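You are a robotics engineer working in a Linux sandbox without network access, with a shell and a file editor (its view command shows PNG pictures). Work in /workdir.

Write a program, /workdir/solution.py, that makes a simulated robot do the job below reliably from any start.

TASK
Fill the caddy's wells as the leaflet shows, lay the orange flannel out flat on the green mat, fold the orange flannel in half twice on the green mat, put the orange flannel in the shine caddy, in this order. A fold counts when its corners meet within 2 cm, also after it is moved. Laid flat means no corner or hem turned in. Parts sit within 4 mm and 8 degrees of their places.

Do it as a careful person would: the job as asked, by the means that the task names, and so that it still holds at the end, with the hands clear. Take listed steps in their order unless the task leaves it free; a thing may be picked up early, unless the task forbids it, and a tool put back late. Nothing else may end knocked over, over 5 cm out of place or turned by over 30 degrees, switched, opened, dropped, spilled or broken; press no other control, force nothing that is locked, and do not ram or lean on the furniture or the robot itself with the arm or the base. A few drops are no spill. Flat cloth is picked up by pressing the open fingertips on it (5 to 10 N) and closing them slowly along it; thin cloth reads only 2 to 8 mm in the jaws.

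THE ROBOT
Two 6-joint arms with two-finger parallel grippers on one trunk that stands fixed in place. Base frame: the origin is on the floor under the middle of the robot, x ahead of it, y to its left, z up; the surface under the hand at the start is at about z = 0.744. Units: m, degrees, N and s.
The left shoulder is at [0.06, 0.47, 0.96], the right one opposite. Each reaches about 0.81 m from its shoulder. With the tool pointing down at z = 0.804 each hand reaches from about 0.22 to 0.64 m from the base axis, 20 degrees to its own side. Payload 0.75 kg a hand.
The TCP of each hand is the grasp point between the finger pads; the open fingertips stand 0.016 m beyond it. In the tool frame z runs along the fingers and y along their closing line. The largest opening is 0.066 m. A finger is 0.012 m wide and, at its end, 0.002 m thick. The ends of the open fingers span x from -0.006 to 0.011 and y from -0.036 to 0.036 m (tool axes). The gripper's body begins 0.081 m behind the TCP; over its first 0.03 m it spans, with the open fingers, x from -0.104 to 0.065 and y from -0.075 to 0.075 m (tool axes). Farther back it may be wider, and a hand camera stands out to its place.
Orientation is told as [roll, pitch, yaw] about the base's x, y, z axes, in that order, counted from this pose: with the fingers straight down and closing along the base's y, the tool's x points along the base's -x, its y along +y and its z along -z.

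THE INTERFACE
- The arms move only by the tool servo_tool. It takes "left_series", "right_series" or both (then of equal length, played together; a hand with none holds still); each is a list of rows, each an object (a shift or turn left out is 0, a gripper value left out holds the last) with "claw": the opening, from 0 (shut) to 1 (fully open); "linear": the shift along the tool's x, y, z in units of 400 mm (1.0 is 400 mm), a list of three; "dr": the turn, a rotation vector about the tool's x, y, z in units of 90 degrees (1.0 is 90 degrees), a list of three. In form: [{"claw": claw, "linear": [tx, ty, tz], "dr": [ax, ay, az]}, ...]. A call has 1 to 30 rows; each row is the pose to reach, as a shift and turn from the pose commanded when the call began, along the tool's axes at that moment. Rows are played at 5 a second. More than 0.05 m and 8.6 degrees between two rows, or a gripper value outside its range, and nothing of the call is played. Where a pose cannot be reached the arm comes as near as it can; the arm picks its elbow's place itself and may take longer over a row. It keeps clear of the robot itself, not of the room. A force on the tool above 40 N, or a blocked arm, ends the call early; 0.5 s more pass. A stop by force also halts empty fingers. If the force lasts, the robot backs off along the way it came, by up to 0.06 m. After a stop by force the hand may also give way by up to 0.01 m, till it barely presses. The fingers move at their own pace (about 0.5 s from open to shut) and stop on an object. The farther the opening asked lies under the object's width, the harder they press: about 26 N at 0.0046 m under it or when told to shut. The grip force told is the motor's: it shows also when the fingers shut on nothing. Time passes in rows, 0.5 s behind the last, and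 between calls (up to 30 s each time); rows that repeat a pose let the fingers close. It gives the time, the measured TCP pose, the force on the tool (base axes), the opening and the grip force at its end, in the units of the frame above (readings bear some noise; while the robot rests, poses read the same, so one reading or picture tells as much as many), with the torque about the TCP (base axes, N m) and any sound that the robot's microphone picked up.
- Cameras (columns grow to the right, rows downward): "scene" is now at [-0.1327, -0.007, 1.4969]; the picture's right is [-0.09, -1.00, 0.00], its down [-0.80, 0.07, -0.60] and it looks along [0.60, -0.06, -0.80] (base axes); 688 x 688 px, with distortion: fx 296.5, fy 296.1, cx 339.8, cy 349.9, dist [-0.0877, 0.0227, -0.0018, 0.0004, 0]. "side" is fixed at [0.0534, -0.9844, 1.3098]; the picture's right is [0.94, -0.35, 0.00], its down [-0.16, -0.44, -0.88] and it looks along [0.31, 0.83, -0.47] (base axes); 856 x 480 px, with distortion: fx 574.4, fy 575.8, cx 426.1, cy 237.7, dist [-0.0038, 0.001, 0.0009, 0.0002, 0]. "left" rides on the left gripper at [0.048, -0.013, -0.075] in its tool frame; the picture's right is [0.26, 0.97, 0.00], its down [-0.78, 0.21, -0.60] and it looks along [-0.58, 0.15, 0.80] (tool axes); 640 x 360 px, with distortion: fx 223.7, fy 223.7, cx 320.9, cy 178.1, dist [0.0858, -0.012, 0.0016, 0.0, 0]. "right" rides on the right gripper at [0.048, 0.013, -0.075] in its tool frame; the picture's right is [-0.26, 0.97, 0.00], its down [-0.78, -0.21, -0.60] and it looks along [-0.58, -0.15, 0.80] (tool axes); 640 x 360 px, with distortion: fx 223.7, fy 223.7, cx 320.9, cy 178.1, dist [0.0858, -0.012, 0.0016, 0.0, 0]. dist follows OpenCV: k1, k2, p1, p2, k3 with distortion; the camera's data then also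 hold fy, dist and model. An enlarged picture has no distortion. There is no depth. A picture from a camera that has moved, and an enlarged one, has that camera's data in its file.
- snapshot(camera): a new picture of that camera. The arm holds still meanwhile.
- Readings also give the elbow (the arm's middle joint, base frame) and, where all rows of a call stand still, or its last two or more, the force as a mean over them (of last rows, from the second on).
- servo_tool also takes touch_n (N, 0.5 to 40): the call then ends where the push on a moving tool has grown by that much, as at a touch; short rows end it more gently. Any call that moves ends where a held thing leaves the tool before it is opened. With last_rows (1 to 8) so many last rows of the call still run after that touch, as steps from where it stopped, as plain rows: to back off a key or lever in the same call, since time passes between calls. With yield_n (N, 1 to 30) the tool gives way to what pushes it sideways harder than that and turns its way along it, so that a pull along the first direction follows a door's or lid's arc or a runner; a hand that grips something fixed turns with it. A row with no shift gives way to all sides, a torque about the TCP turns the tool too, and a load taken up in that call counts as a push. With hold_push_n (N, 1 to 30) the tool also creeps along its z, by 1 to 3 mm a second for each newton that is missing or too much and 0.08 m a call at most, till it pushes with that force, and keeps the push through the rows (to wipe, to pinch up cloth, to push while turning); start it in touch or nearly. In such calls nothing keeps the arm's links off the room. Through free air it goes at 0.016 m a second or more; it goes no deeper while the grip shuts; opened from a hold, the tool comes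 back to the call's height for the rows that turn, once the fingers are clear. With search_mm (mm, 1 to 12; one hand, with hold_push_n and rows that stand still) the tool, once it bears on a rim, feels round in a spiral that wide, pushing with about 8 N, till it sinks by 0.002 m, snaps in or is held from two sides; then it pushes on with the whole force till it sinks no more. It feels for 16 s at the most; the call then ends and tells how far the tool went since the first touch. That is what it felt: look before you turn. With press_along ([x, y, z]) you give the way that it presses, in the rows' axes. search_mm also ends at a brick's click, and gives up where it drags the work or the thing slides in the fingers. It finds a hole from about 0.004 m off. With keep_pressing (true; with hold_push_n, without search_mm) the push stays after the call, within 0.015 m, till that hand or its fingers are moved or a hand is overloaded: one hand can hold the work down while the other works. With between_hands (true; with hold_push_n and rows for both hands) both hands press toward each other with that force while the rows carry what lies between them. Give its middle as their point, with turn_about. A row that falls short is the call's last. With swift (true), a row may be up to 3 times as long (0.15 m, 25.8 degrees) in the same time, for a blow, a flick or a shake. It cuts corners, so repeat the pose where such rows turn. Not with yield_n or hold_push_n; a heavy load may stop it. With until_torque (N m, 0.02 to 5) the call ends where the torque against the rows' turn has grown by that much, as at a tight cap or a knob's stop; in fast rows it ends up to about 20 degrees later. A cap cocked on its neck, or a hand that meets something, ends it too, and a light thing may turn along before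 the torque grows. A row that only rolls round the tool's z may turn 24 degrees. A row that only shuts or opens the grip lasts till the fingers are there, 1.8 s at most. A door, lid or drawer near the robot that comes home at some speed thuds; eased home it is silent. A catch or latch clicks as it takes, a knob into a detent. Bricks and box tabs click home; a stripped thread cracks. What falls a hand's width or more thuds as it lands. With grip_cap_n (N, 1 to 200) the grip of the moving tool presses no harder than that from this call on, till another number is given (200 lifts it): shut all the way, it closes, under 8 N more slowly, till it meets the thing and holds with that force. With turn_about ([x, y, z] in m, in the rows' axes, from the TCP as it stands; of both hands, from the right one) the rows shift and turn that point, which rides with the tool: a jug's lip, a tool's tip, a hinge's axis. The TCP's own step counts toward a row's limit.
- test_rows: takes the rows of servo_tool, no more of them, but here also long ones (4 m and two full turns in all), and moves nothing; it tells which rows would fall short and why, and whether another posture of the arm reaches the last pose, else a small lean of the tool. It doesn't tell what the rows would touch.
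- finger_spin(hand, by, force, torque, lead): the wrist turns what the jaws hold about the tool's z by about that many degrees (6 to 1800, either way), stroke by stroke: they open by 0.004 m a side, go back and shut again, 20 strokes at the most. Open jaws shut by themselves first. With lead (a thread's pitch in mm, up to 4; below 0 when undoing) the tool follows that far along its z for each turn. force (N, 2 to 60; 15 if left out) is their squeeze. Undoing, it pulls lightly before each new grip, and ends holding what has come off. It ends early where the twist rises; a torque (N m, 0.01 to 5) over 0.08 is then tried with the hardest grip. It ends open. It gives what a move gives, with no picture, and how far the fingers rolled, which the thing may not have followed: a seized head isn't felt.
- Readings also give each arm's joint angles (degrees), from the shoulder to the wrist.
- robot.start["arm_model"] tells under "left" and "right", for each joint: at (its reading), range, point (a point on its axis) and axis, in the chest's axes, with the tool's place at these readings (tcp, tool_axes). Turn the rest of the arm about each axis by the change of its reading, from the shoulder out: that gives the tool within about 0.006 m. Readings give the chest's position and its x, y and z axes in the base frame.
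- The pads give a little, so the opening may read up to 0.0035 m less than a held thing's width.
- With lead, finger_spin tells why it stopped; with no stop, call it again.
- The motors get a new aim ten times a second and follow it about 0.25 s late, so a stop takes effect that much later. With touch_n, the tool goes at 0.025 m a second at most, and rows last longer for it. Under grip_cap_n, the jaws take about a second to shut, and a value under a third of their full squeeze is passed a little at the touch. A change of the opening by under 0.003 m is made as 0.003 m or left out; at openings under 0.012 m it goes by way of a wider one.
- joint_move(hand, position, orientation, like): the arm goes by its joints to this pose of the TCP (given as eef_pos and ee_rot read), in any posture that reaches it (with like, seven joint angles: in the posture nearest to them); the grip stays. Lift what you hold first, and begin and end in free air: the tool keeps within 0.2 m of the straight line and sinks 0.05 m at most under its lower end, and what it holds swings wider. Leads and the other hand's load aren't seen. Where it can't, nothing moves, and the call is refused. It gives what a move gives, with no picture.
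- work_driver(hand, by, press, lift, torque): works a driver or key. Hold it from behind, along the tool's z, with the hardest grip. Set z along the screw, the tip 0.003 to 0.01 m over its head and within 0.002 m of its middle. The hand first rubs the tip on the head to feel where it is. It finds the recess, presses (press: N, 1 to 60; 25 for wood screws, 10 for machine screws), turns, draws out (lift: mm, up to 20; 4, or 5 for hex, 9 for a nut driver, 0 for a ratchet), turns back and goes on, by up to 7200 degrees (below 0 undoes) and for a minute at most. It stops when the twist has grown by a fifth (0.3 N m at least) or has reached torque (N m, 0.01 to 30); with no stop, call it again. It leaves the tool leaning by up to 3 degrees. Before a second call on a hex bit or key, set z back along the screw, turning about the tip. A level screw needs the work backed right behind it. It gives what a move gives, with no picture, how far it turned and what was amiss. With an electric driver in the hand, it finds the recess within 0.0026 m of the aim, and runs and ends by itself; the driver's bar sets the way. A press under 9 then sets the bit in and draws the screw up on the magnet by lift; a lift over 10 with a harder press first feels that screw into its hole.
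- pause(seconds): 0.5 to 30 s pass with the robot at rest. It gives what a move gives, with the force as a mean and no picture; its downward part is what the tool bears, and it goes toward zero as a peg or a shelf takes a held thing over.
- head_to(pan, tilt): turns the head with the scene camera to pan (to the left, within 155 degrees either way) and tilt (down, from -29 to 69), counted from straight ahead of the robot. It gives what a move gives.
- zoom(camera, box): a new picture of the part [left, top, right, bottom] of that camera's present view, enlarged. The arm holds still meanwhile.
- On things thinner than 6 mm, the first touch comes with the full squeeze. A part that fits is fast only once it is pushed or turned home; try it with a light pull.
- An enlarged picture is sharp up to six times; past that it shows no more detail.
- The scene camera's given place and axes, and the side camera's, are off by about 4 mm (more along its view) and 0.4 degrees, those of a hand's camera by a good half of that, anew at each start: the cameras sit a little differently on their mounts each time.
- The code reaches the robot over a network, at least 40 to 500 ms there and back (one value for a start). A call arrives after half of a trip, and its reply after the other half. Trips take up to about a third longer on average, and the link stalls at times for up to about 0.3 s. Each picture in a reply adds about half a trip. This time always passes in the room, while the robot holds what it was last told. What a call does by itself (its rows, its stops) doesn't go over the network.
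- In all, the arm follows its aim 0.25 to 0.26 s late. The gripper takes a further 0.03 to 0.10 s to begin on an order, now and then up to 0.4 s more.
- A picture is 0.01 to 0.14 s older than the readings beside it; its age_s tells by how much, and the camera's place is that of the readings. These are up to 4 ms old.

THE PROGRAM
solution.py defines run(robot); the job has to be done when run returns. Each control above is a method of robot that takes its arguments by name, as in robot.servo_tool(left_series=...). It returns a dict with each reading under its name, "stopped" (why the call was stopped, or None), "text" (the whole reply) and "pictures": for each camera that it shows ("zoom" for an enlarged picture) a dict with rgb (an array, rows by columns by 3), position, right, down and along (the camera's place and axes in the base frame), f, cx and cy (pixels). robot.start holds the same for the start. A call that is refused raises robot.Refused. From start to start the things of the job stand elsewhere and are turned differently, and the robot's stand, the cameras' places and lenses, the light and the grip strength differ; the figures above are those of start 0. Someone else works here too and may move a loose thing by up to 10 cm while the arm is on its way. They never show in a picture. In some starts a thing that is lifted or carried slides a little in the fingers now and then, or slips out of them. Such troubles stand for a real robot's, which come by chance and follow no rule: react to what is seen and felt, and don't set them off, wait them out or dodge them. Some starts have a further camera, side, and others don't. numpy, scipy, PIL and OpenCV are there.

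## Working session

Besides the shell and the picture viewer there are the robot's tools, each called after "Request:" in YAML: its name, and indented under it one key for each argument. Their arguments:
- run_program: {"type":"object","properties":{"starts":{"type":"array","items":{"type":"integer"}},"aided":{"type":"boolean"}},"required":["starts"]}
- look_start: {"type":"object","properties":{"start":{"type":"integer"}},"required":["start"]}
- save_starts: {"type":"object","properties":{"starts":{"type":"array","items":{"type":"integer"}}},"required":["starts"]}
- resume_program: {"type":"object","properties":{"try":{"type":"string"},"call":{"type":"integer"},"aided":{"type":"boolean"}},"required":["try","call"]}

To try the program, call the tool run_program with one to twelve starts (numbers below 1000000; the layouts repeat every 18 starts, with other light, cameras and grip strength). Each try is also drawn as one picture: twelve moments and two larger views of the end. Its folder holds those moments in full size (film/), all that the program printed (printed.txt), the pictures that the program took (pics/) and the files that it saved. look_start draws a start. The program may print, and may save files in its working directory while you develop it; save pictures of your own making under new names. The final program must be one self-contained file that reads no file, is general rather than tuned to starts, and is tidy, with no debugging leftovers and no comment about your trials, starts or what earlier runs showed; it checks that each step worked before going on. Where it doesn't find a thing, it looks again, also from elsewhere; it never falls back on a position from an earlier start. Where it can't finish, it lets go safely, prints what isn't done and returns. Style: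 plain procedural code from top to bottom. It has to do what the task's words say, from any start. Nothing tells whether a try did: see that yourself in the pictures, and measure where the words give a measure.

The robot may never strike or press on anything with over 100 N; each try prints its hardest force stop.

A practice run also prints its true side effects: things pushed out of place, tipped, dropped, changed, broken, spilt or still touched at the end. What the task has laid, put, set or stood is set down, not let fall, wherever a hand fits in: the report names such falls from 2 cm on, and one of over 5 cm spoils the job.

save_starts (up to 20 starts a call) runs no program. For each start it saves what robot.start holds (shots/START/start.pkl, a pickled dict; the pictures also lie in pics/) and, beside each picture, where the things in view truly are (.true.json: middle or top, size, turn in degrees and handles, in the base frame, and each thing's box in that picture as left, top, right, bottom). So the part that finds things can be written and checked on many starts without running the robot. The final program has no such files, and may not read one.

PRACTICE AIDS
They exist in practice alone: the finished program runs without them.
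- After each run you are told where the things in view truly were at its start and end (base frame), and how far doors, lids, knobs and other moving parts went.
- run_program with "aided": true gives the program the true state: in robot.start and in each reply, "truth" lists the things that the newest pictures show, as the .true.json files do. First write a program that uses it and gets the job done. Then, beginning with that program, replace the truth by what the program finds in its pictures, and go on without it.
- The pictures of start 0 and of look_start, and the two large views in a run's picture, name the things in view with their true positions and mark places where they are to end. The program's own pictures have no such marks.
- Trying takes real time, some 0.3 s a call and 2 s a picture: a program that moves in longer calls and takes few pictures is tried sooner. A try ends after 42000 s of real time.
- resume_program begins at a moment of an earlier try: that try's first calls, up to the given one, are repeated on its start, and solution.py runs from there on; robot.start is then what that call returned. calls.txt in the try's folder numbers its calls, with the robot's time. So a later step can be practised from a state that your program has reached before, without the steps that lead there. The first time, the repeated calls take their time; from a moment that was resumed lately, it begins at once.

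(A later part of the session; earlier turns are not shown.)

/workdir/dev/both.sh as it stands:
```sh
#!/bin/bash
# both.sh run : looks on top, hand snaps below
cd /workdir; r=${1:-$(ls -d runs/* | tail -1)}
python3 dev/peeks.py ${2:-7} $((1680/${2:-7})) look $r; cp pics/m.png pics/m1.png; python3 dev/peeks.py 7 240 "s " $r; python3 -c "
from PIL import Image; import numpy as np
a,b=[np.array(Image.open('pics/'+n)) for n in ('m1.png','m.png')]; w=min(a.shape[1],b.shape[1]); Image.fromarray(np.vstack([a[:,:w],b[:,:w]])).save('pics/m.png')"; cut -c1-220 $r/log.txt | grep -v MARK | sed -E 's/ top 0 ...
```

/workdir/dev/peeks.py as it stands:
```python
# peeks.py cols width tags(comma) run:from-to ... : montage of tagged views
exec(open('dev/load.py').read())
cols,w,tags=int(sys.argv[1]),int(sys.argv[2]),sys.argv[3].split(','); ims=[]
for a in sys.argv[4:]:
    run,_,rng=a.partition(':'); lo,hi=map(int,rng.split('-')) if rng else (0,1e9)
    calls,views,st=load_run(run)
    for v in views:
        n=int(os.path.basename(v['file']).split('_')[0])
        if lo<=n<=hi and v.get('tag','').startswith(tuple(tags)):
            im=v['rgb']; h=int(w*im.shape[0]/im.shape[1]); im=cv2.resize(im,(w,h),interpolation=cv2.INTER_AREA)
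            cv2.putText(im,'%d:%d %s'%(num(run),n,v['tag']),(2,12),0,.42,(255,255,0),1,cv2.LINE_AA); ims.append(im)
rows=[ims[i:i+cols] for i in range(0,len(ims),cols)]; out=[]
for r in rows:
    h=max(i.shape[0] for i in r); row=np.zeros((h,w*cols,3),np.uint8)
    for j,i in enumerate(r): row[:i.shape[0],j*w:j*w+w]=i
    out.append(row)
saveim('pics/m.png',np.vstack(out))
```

```bash
cd /workdir; dev/both.sh "" 6 | grep -v -E "shut "
```

```text
49 t100 RESTORED 100.4
51 t100 CLOTH look area 1.020 sides [275. 272. 277. 266.] gaps [ 5. 12.  2.  2.] 0.98 [[0.53, 0.068, 0.745], [0.515, -0.203, 0.745], [0.248, -0.188, 0.754], [0.269, 0.078, 0.745]]
51 t100 PAIRS [261. 267. 268. 271. 373. 381.]
57 t112    push left [0.3953 0.055  0.7484] miss [0.6 1.  4.4] lean 0 Fz 8.4 w 0.0449 0.9
57 t112    push right [ 0.3865 -0.1642  0.7475] miss [2.8 1.3 3.4] lean 0 Fz 9.5 w 0.0451 0.4
62 t125    up left [0.3975 0.0531 0.7769] miss [ 2.8 -0.9  2.9] lean 0 Fz -3.0 w 0.0022 14.8
62 t125    up right [ 0.3871 -0.1649  0.7768] miss [3.4 0.7 2.8] lean 0 Fz -3.9 w 0.0019 33.3
65 t134    laid left [0.3252 0.0636 0.7503] miss [ 0.6  1.8 -0.7] lean 0 Fz 2.4 w 0.0022 15.0
65 t134    laid right [ 0.325 -0.16   0.749] miss [-0.6 -1.9 -2. ] lean 0 Fz 3.5 w 0.0019 32.9
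72 t148 CLOTH look fold1 area 0.519 sides [273. 134. 282. 137.] gaps [6. 4. 2. 4.] 0.52 [[0.453, 0.08, 0.748], [0.455, -0.188, 0.746], [0.452, -0.188, 0.745], [0.439, 0.077, 0.756]]
72 t148 PAIRS [  3.  16. 266. 266. 268. 268.]
78 t160    push right [ 0.3688 -0.044   0.7487] miss [2.6 4.7 4.7] lean 0 Fz 9.5 w 0.0447 0.2
82 t167    up right [ 0.3682 -0.0472  0.78  ] miss [2.1 1.6 1. ] lean 0 Fz -4.7 w 0.0037 22.5
90 t178    push right [ 0.4424 -0.0459  0.7486] miss [1.9 3.7 4.6] lean 0 Fz 9.0 w 0.0445 0.3
94 t185    up right [ 0.4408 -0.0474  0.7607] miss [0.5 2.4 1.7] lean 0 Fz -5.1 w 0.0037 33.0
100 t196    push left [ 0.3417 -0.0501  0.75  ] miss [-1.2 -1.5  1. ] lean 32 Fz 3.6 w 0.0396 0.0
102 t205    up left [ 0.3443 -0.0529  0.7504] miss [ 1.3 -4.   1.3] lean 32 Fz 2.5 w 0.0049 9.3
106 t210 CLOTH hang 0.1 [[0.446, -0.211, 0.784], [0.424, -0.235, 0.772], [0.429, -0.209, 0.769], [0.428, -0.204, 0.771]]
107 t214    laid left [ 0.3423 -0.0286  0.7564] miss [-0.7 -3.5  5.4] lean 32 Fz -1.8 w 0.0046 6.8
107 t214    laid right [ 0.441  -0.0234  0.7545] miss [0.4 1.1 3.5] lean 2 Fz 3.7 w 0.0037 32.9
115 t232 CLOTH look fold2 area 0.289 sides [152. 128. 145. 159.] gaps [ 0.  6.  1. 22.] 0.29 [[0.465, -0.115, 0.754], [0.447, -0.154, 0.746], [0.448, -0.152, 0.745], [0.433, -0.149, 0.746]]
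115 t232 PAIRS [ 2. 15. 15. 42. 44. 47.]
121 t244    push right [ 0.3956 -0.0475  0.7494] miss [3.2 0.6 5.4] lean 0 Fz 11.1 w 0.0451 0.5
125 t255    up right [ 0.3938 -0.0476  0.7751] miss [1.4 0.6 1.1] lean 0 Fz -5.5 w 0.0024 6.3
128 t261 CLOTH hang 0.25 [[0.475, -0.259, 0.768], [0.456, -0.414, 0.791], [0.468, -0.26, 0.745], [0.44, -0.246, 0.745]]
135 t277 CLOTH end 0.29 [[0.474, -0.261, 0.772], [0.385, -0.462, 0.747], [0.46, -0.276, 0.741], [0.439, -0.246, 0.745]]
135 t277 PAIRS [ 37.  37.  47. 201. 221. 223.]
```

View /workdir/pics/m.png

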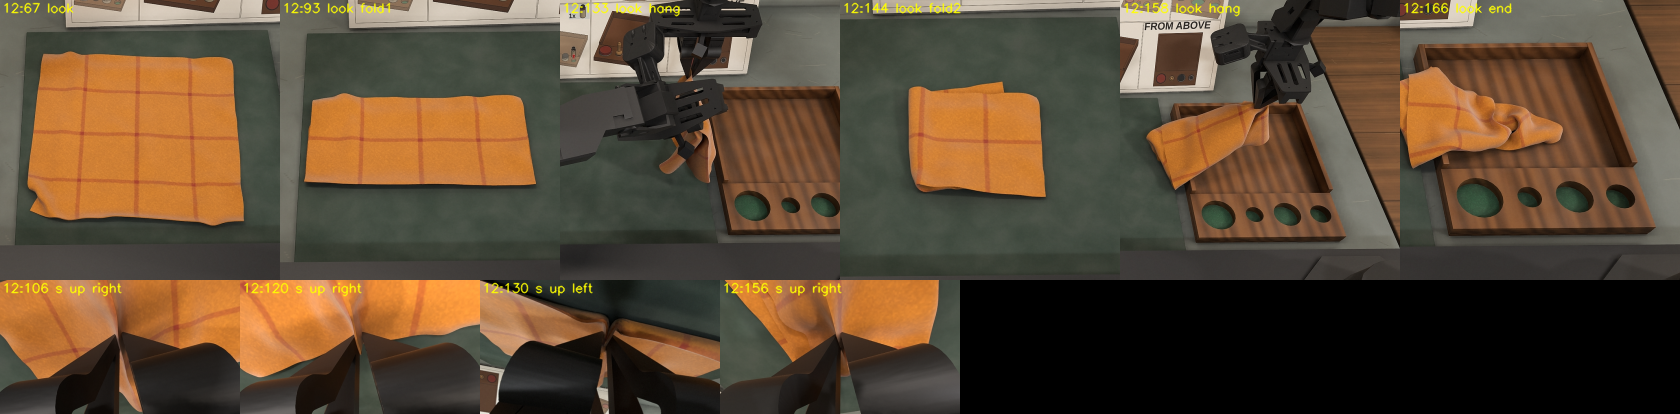

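```bash
cd /workdir && wc -l dev/*.py && cat dev/10_core.py
```

```text
   427 dev/10_core.py
   342 dev/20_survey.py
    90 dev/25_hands.py
   133 dev/35_flannel.py
    80 dev/40_cloth.py
    92 dev/60_fold.py
     2 dev/_cache.py
     2 dev/_state.py
     1 dev/_v.py
    91 dev/base0.py
     9 dev/cache.py
    16 dev/corners.py
    93 dev/dbg.py
    30 dev/e1.py
    40 dev/e10.py
    64 dev/e11.py
    20 dev/e12.py
    24 dev/e13.py
    41 dev/e14.py
    13 dev/e15.py
    36 dev/e2.py
    26 dev/e3.py
    69 dev/e4.py
    34 dev/e5.py
    82 dev/e6.py
    29 dev/e7.py
    68 dev/e8.py
    47 dev/e9.py
    87 dev/ex.py
    40 dev/load.py
    17 dev/mont.py
   307 dev/old_cloth.py
    17 dev/peeks.py
     4 dev/resume.py
    14 dev/seq.py
    28 dev/sim.py
    24 dev/t1.py
    24 dev/t10.py
    14 dev/t11.py
    17 dev/t12.py
    14 dev/t13.py
    14 dev/t14.py
     9 dev/t15.py
     7 dev/t2.py
    53 dev/t3.py
    43 dev/t4.py
    28 dev/t5.py
    55 dev/t6.py
     8 dev/t7.py
    14 dev/t8.py
    37 dev/t9.py
    32 dev/tips.py
    30 dev/util.py
  2938 total
"""Fills the shine caddy, lays the flannel flat, folds it twice and puts it in the caddy."""
import math

import cv2
import numpy as np
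from scipy.ndimage import gaussian_filter1d, maximum_filter1d
from scipy.optimize import least_squares
from scipy.spatial.transform import Rotation

# ---------------------------------------------------------------- the robot

HANDS = ("left", "right")
SIDE = {"left": 1.0, "right": -1.0}
SHOULDER = {hand: np.array([0.06, 0.47 * SIDE[hand], 0.96]) for hand in HANDS}
UPPER_ARM, FOREARM, WRIST_TO_TCP = 0.3058, 0.300, 0.1997
TIP = 0.016  # the fingertips beyond the TCP
FULL_OPENING = 0.066
JOINT_LOW = np.radians([-170, -85, 14, -150, 12, -165])
JOINT_HIGH = np.radians([170, 79.5, 160, 150, 120, 165])
JOINT_FRICTION = np.array([0.0031, 0.0139, 0.0120, 0.0032, 0.0041, 0.0071])  # rad of command lost to friction
JOINT_SOFTNESS = np.array([0.0, 0.029, 0.030, 0.045, 0.045, 0.056])  # rad of sag per unit of gravity load
PLATFORM_X, PLATFORM_Z = 0.18, 0.83  # front edge and top of the robot's stand
UP = np.array([0.0, 0.0, 1.0])
FINGERS_DOWN = np.diag([-1.0, 1.0, -1.0])

# What the program knows: the robot, its last readings, its calibration and the places of things.
state = {}


class Trouble(Exception):
    """A step could not be done."""


# ---------------------------------------------------------------- geometry

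def unit(v):
    return v / max(np.linalg.norm(v), 1e-12)


def turn(vector):
    return Rotation.from_rotvec(vector).as_matrix()


def turn_between(start, end):
    """The rotation vector, in base axes, that takes one set of axes to another."""
    return Rotation.from_matrix(end @ start.T).as_rotvec()


def at_height(point, z):
    return np.array([point[0], point[1], z])


def heading(angle):
    return np.array([math.cos(angle), math.sin(angle), 0.0])


def bearing(vector):
    return math.atan2(vector[1], vector[0])


def wrapped(angle, period=2 * math.pi):
    return (angle + period / 2) % period - period / 2


def from_frame(frame, points):
    """Base coordinates of points given in a level frame (x, y, yaw)."""
    return np.asarray(points, float) @ turn(UP * frame[2]).T + [frame[0], frame[1], 0.0]


def to_frame(frame, points):
    return (np.asarray(points, float) - [frame[0], frame[1], 0.0]) @ turn(UP * frame[2])


# ---------------------------------------------------------------- kinematics

def joints_of(hand, position, axes):
    """The six joint angles that give a TCP pose, with the elbow up."""
    reach = position - WRIST_TO_TCP * axes[:, 2] - SHOULDER[hand]
    out, length = unit(at_height(reach, 0.0)), np.linalg.norm(reach)
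    across = np.array([-out[1], out[0], 0.0])
    cosine = (UPPER_ARM ** 2 + length ** 2 - FOREARM ** 2) / (2 * UPPER_ARM * length)
    rise = math.atan2(reach[2], reach @ out) + math.acos(min(cosine, 1.0))
    forearm = unit(reach - UPPER_ARM * (math.cos(rise) * out + math.sin(rise) * UP))
    hinge = unit(np.cross(forearm, axes[:, 2]))
    return np.array([
        bearing(out), math.pi / 2 - rise, rise - math.atan2(forearm[2], forearm @ out),
        math.atan2(np.cross(across, hinge) @ forearm, across @ hinge),
        math.acos(np.clip(forearm @ axes[:, 2], -1, 1)),
        math.atan2(np.cross(hinge, axes[:, 1]) @ axes[:, 2], hinge @ axes[:, 1])])


def arm_shape(hand, q):
    """Elbow, wrist, wrist hinge axis and tool axes for six joint angles."""
    out = heading(q[0])
    across = np.array([-out[1], out[0], 0.0])
    elbow = SHOULDER[hand] + UPPER_ARM * (math.sin(q[1]) * out + math.cos(q[1]) * UP)
    forearm = math.sin(q[1] + q[2]) * out + math.cos(q[1] + q[2]) * UP
    hinge = math.cos(q[3]) * across + math.sin(q[3]) * np.cross(forearm, across)
    z = math.cos(q[4]) * forearm + math.sin(q[4]) * np.cross(hinge, forearm)
    y = math.cos(q[5]) * hinge + math.sin(q[5]) * np.cross(z, hinge)
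    return elbow, elbow + FOREARM * forearm, hinge, np.array([np.cross(y, z), y, z]).T


def pose_of(hand, q):
    _, wrist, _, axes = arm_shape(hand, q)
    return wrist + WRIST_TO_TCP * axes[:, 2], axes


def gravity_load(hand, q):
    """The pull of the arm's weight on each joint, as a lever length."""
    elbow, wrist, hinge, axes = arm_shape(hand, q)
    tcp = wrist + WRIST_TO_TCP * axes[:, 2]
    out, shoulder = heading(q[0]), SHOULDER[hand]
    hand_moment = np.cross(tcp - wrist - 0.04 * axes[:, 0], -UP)
    return np.array([0.0, (elbow + tcp - 2 * shoulder) @ out, (0.7 * wrist + 0.3 * tcp - elbow) @ out,
                     hand_moment @ unit(wrist - elbow), hand_moment @ hinge, hand_moment @ axes[:, 2]])


def joint_error(hand, q, errors):
    """How far the joints truly stand beyond their readings."""
    load = gravity_load(hand, q)
    return errors[:6] + errors[6:12] * load + errors[12:18] * np.tanh(load / 0.01)


def true_pose(hand, q, errors):
    position, axes = pose_of(hand, q + joint_error(hand, q, errors))
    return position + errors[18:21] + axes @ errors[21:24], axes


def readings_for(hand, position, axes):
    """The joint readings at which the tool truly has this pose."""
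    errors = state["errors"][hand]
    q = joints_of(hand, position - errors[18:21] - axes @ errors[21:24], axes)
    return q - joint_error(hand, q - errors[:6], errors)


def within_reach(hand, position, axes):
    q = readings_for(hand, position, axes)
    return bool(np.all(q > JOINT_LOW) and np.all(q < JOINT_HIGH))


def tool_axes(facing, lean=np.zeros(3)):
    """Fingers down with the camera looking along a bearing, then the tips swung toward lean (rad)."""
    return turn(np.cross(lean, UP)) @ turn(UP * facing) @ FINGERS_DOWN


def outward(hand, position):
    return unit(at_height(position - SHOULDER[hand], 0.0))


# ---------------------------------------------------------------- moving

def command(name, **arguments):
    reply = getattr(state["robot"], name)(**arguments)
    if "left_eef_pos" in reply:
        state["readings"] = reply
    return reply


def read_pose(hand):
    readings = state["readings"]
    axes = Rotation.from_euler("xyz", readings[hand + "_ee_rot"], degrees=True).as_matrix() @ FINGERS_DOWN
    return np.array(readings[hand + "_eef_pos"]), axes


def read_joints(hand):
    return joints_of(hand, *read_pose(hand))


def hand_pose(hand):
    """Where the tool truly is."""
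    return true_pose(hand, read_joints(hand), state["errors"][hand])


def opening(hand):
    return state["readings"][hand + "_grip_width"]


def motor_aim(hand, q, going):
    """The pose to command so that the soft joints, going this way, come to rest at readings q."""
    return pose_of(hand, q - JOINT_SOFTNESS * gravity_load(hand, q) + JOINT_FRICTION * going + state["trim"][hand])


def play(aims, claws=None, **options):
    """Plays lists of commanded poses, for one hand or both, in one call."""
    series = {}
    for hand, poses in aims.items():
        origin, frame = state["aim"][hand]
        rows = [{"linear": (frame.T @ (position - origin) / 0.4).tolist(),
                 "dr": (frame.T @ turn_between(frame, axes) / (math.pi / 2)).tolist()} for position, axes in poses]
        for row, claw in zip(rows, (claws or {}).get(hand, [])):
            row["claw"] = float(np.clip(claw, 0.0, 1.0))
        series[hand + "_series"] = rows
    reply = command("servo_tool", **series, **options)
    for hand, poses in aims.items():
        state["aim"][hand] = poses[-1]
        if reply["stopped"]:
            take_stock(hand)
    return reply


def take_stock(hand):
    """Takes the pose that the readings tell as the goal, after a call that ended at a place of its own."""
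    state["goal"][hand] = hand_pose(hand)
    state["going"][hand] = np.zeros(6)
    state["aim"][hand] = motor_aim(hand, read_joints(hand), 0.0)


def blend(hand, start, end, share, swing):
    """A pose between two others: on the straight line, or swinging round the shoulder."""
    position = start[0] + share * (end[0] - start[0])
    angle = 0.0
    if swing:
        first, last = start[0] - SHOULDER[hand], end[0] - SHOULDER[hand]
        angle = wrapped(bearing(last) - bearing(first))
        position = SHOULDER[hand] + turn(UP * angle * share) @ (first + share * (turn(-UP * angle) @ last - first))
    between = turn_between(start[1], turn(-UP * angle) @ end[1])
    return position, turn(UP * angle * share) @ turn(between * share) @ start[1]


def follow(paths, step=0.03, swing=False, jaws=None, **options):
    """Takes the hands together through lists of true poses, at most step metres a row.

    With jaws, their opening changes evenly to that width on the way."""
    aims = {hand: [] for hand in paths}
    for leg in range(len(next(iter(paths.values())))):
        ends = {hand: (state["goal"][hand], path[leg]) for hand, path in paths.items()}
        count = 1
        for hand, (start, end) in ends.items():
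            middle = blend(hand, start, end, 0.5, swing)
            for a, b in ((start, middle), (middle, end)):
                count = max(count, math.ceil(2 * np.linalg.norm(b[0] - a[0]) / step - 1e-6),
                            math.ceil(2 * np.linalg.norm(turn_between(a[1], b[1])) / 0.11))
        for hand, (start, end) in ends.items():
            last = readings_for(hand, *start)
            for row in range(1, count + 1):
                q = readings_for(hand, *blend(hand, start, end, row / count, swing))
                state["going"][hand] = np.clip(state["going"][hand] + (q - last) / 0.002, -1, 1)
                aims[hand].append(motor_aim(hand, q, state["going"][hand]))
                last = q
            state["goal"][hand] = end
    aims = short_rows(aims)
    rows = len(next(iter(aims.values())))
    claws = {} if jaws is None else {hand: claw_ramp(hand, jaws, rows) for hand in aims}
    for first in range(0, rows, 30):
        reply = play({hand: poses[first:first + 30] for hand, poses in aims.items()},
                     {hand: ramp[first:first + 30] for hand, ramp in claws.items()}, **options)
        if reply["stopped"]:
            break
    return reply


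def claw_ramp(hand, width, rows):
    return np.linspace(opening(hand), width, rows + 1)[1:] / FULL_OPENING


def short_rows(aims):
    """Splits the rows that would be too long to be played."""
    split = {hand: [] for hand in aims}
    for row in range(len(next(iter(aims.values())))):
        ends = {hand: (poses[row - 1] if row else state["aim"][hand], poses[row]) for hand, poses in aims.items()}
        count = math.ceil(max(max(np.linalg.norm(b[0] - a[0]) / 0.049, np.linalg.norm(turn_between(a[1], b[1])) / 0.147,
                                  1.0) for a, b in ends.values()))
        for hand, (start, end) in ends.items():
            split[hand] += [blend(hand, start, end, (k + 1) / count, False) for k in range(count)]
    return split


def move(hand, position, axes=None, **options):
    return follow({hand: [(position, state["goal"][hand][1] if axes is None else axes)]}, **options)


def settle(hands, tolerance=0.001, tries=4):
    """Nudges the joints until the hands rest at their goals."""
    for _ in range(tries):
        aims = {}
        for hand in hands:
            if np.linalg.norm(hand_pose(hand)[0] - state["goal"][hand][0]) > tolerance:
                wanted = readings_for(hand, *state["goal"][hand])
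                miss = wanted - read_joints(hand)
                miss[np.abs(miss) < 0.0006] = 0.0
                reverse = miss * state["going"][hand] < 0
                state["trim"][hand] = np.clip(state["trim"][hand] + np.where(reverse, 0.5, 1.0) * miss, -0.04, 0.04)
                state["going"][hand] = np.where(miss != 0, np.sign(miss) * np.where(reverse, 0.7, 1.0),
                                                state["going"][hand])
                aims[hand] = [motor_aim(hand, wanted, state["going"][hand])]
        if not aims:
            break
        play(short_rows(aims))


def set_jaws(widths, rows=1, **options):
    """Opens or closes the jaws of some hands to the given widths, over so many rows."""
    claws = {hand: claw_ramp(hand, width, rows) for hand, width in widths.items()}
    return play({hand: [state["aim"][hand]] * rows for hand in widths}, claws, **options)


def reset_aim(hand):
    """Commands the present goal outright, so that the commanded pose is known again. Only in free air."""
    state["trim"][hand] = np.zeros(6)
    position, axes = motor_aim(hand, readings_for(hand, *state["goal"][hand]), state["going"][hand])
    angles = Rotation.from_matrix(axes @ FINGERS_DOWN).as_euler("xyz", degrees=True)
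    try:
        command("joint_move", hand=hand, position=position.tolist(), orientation=angles.tolist(),
                like=state["readings"][hand + "_joint angles"])
        state["aim"][hand] = (position, axes)
    except state["robot"].Refused:
        take_stock(hand)


def park(hands):
    """Lifts the hands and swings them aside, out of the scene camera's view of the bench."""
    paths = {}
    for hand in hands:
        position, axes = state["goal"][hand]
        out = outward(hand, position)
        span = min((position - SHOULDER[hand]) @ out, 0.4)
        facing = math.radians(35) * SIDE[hand]
        paths[hand] = [(at_height(SHOULDER[hand] + span * out, 1.0), tool_axes(bearing(out))),
                       (at_height(SHOULDER[hand] + 0.27 * heading(facing), 1.06), tool_axes(facing))]
    follow(paths, step=0.04, swing=True)


# ---------------------------------------------------------------- cameras

def camera_axes(view):
    return np.array([view["right"], view["down"], view["along"]]).T


def placed(view, position, axes):
    return dict(view, position=position, right=axes[:, 0], down=axes[:, 1], along=axes[:, 2])


def project(view, points):
    local = (np.asarray(points, float) - view["position"]) @ camera_axes(view)
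    depth = np.maximum(local[..., 2], 1e-3)
    x, y = np.clip(local[..., 0] / depth, -2, 2), np.clip(local[..., 1] / depth, -2, 2)
    k1, k2, p1, p2, k3 = view.get("dist", np.zeros(5))
    r2 = x * x + y * y
    scale = 1 + r2 * (k1 + r2 * (k2 + r2 * k3))
    u = x * scale + 2 * p1 * x * y + p2 * (r2 + 2 * x * x)
    v = y * scale + p1 * (r2 + 2 * y * y) + 2 * p2 * x * y
    return np.stack([view["f"] * u + view["cx"], view.get("fy", view["f"]) * v + view["cy"]], -1)


def sight_lines(view, pixels):
    matrix = np.array([[view["f"], 0, view["cx"]], [0, view.get("fy", view["f"]), view["cy"]], [0, 0, 1]])
    flat = cv2.undistortPoints(np.array(pixels, float).reshape(-1, 1, 2), matrix,
                               np.array(view.get("dist", np.zeros(5)), float))[:, 0]
    return np.c_[flat, np.ones(len(flat))] @ camera_axes(view).T


def on_level(view, pixels, z):
    """Where the lines of sight through pixels meet a level plane."""
    lines = sight_lines(view, pixels)
    return view["position"] + lines * ((z - view["position"][2]) / lines[:, 2])[:, None]


def sample(image, pixels):
    """Values of a picture at pixels; zero outside it."""
    shape = pixels.shape[:-1]
    flat = pixels.reshape(-1, 2).astype(np.float32)
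    grid = np.resize(flat, (-(-max(len(flat), 1) // 1024), 1024, 2))
    values = cv2.remap(image, grid, None, cv2.INTER_LINEAR)
    return values.reshape((-1,) + image.shape[2:])[:len(flat)].reshape(shape + image.shape[2:])


def level_grid(low, high, cell, z):
    xs, ys = np.meshgrid(np.arange(low[0], high[0], cell), np.arange(low[1], high[1], cell), indexing="ij")
    return np.stack([xs, ys, np.full_like(xs, z)], -1)


def corrected_scene(view, errors):
    return placed(view, view["position"] + errors[:3], turn(errors[3:6]) @ camera_axes(view))


def scene_view():
    view = command("snapshot", camera="scene")["pictures"]["scene"]
    state["lens"] = view
    return corrected_scene(view, state["scene errors"])


def scene_zoom(points):
    """An enlarged picture from the scene camera that holds these points."""
    pixels = project(corrected_scene(state["lens"], state["scene errors"]), points)
    size = np.array(state["lens"]["rgb"].shape[1::-1], float)
    half = min(max(np.ptp(pixels, axis=0).max() / 2, size[0] / 12), size.min() / 2)
    middle = np.clip((pixels.min(0) + pixels.max(0)) / 2, half, size - half)
    view = command("zoom", camera="scene", box=np.r_[middle - half, middle + half].tolist())["pictures"]["zoom"]
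    return corrected_scene(view, state["scene errors"])


def corrected_hand(view, errors):
    position, axes = true_pose(view["hand"], view["joints"], errors)
    mount, mount_axes = state["mount"][view["hand"]]
    mount, mount_axes = mount + errors[24:27], turn(errors[27:30]) @ mount_axes
    return dict(placed(view, position + axes @ mount, axes @ mount_axes), mount=(mount, mount_axes),
                tool=(position, axes))


def in_tool_frame(view):
    return placed(view, *view["mount"])


def hand_view(hand, box=None):
    """A picture from a hand's camera, or an enlarged part of it."""
    if box is None:
        view = command("snapshot", camera=hand)["pictures"][hand]
    else:
        view = command("zoom", camera=hand, box=[float(v) for v in box])["pictures"]["zoom"]
    mount, mount_axes = state["mount"][hand]
    axes = Rotation.from_matrix(camera_axes(view) @ mount_axes.T).as_matrix()
    view = dict(view, hand=hand, opening=opening(hand), joints=joints_of(hand, view["position"] - axes @ mount, axes))
    return corrected_hand(view, state["errors"][hand])


def begin(robot):
    state.update(robot=robot, readings=robot.start, lens=robot.start["pictures"]["scene"], goal={}, going={}, aim={},
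                 mount={}, errors={hand: np.zeros(30) for hand in HANDS}, trim={hand: np.zeros(6) for hand in HANDS})
    state["scene errors"] = np.zeros(6)
    for hand in HANDS:
        view, (position, axes) = robot.start["pictures"][hand], read_pose(hand)
        state["mount"][hand] = (axes.T @ (view["position"] - position),
                                Rotation.from_matrix(axes.T @ camera_axes(view)).as_matrix())
        take_stock(hand)
        reset_aim(hand)
```

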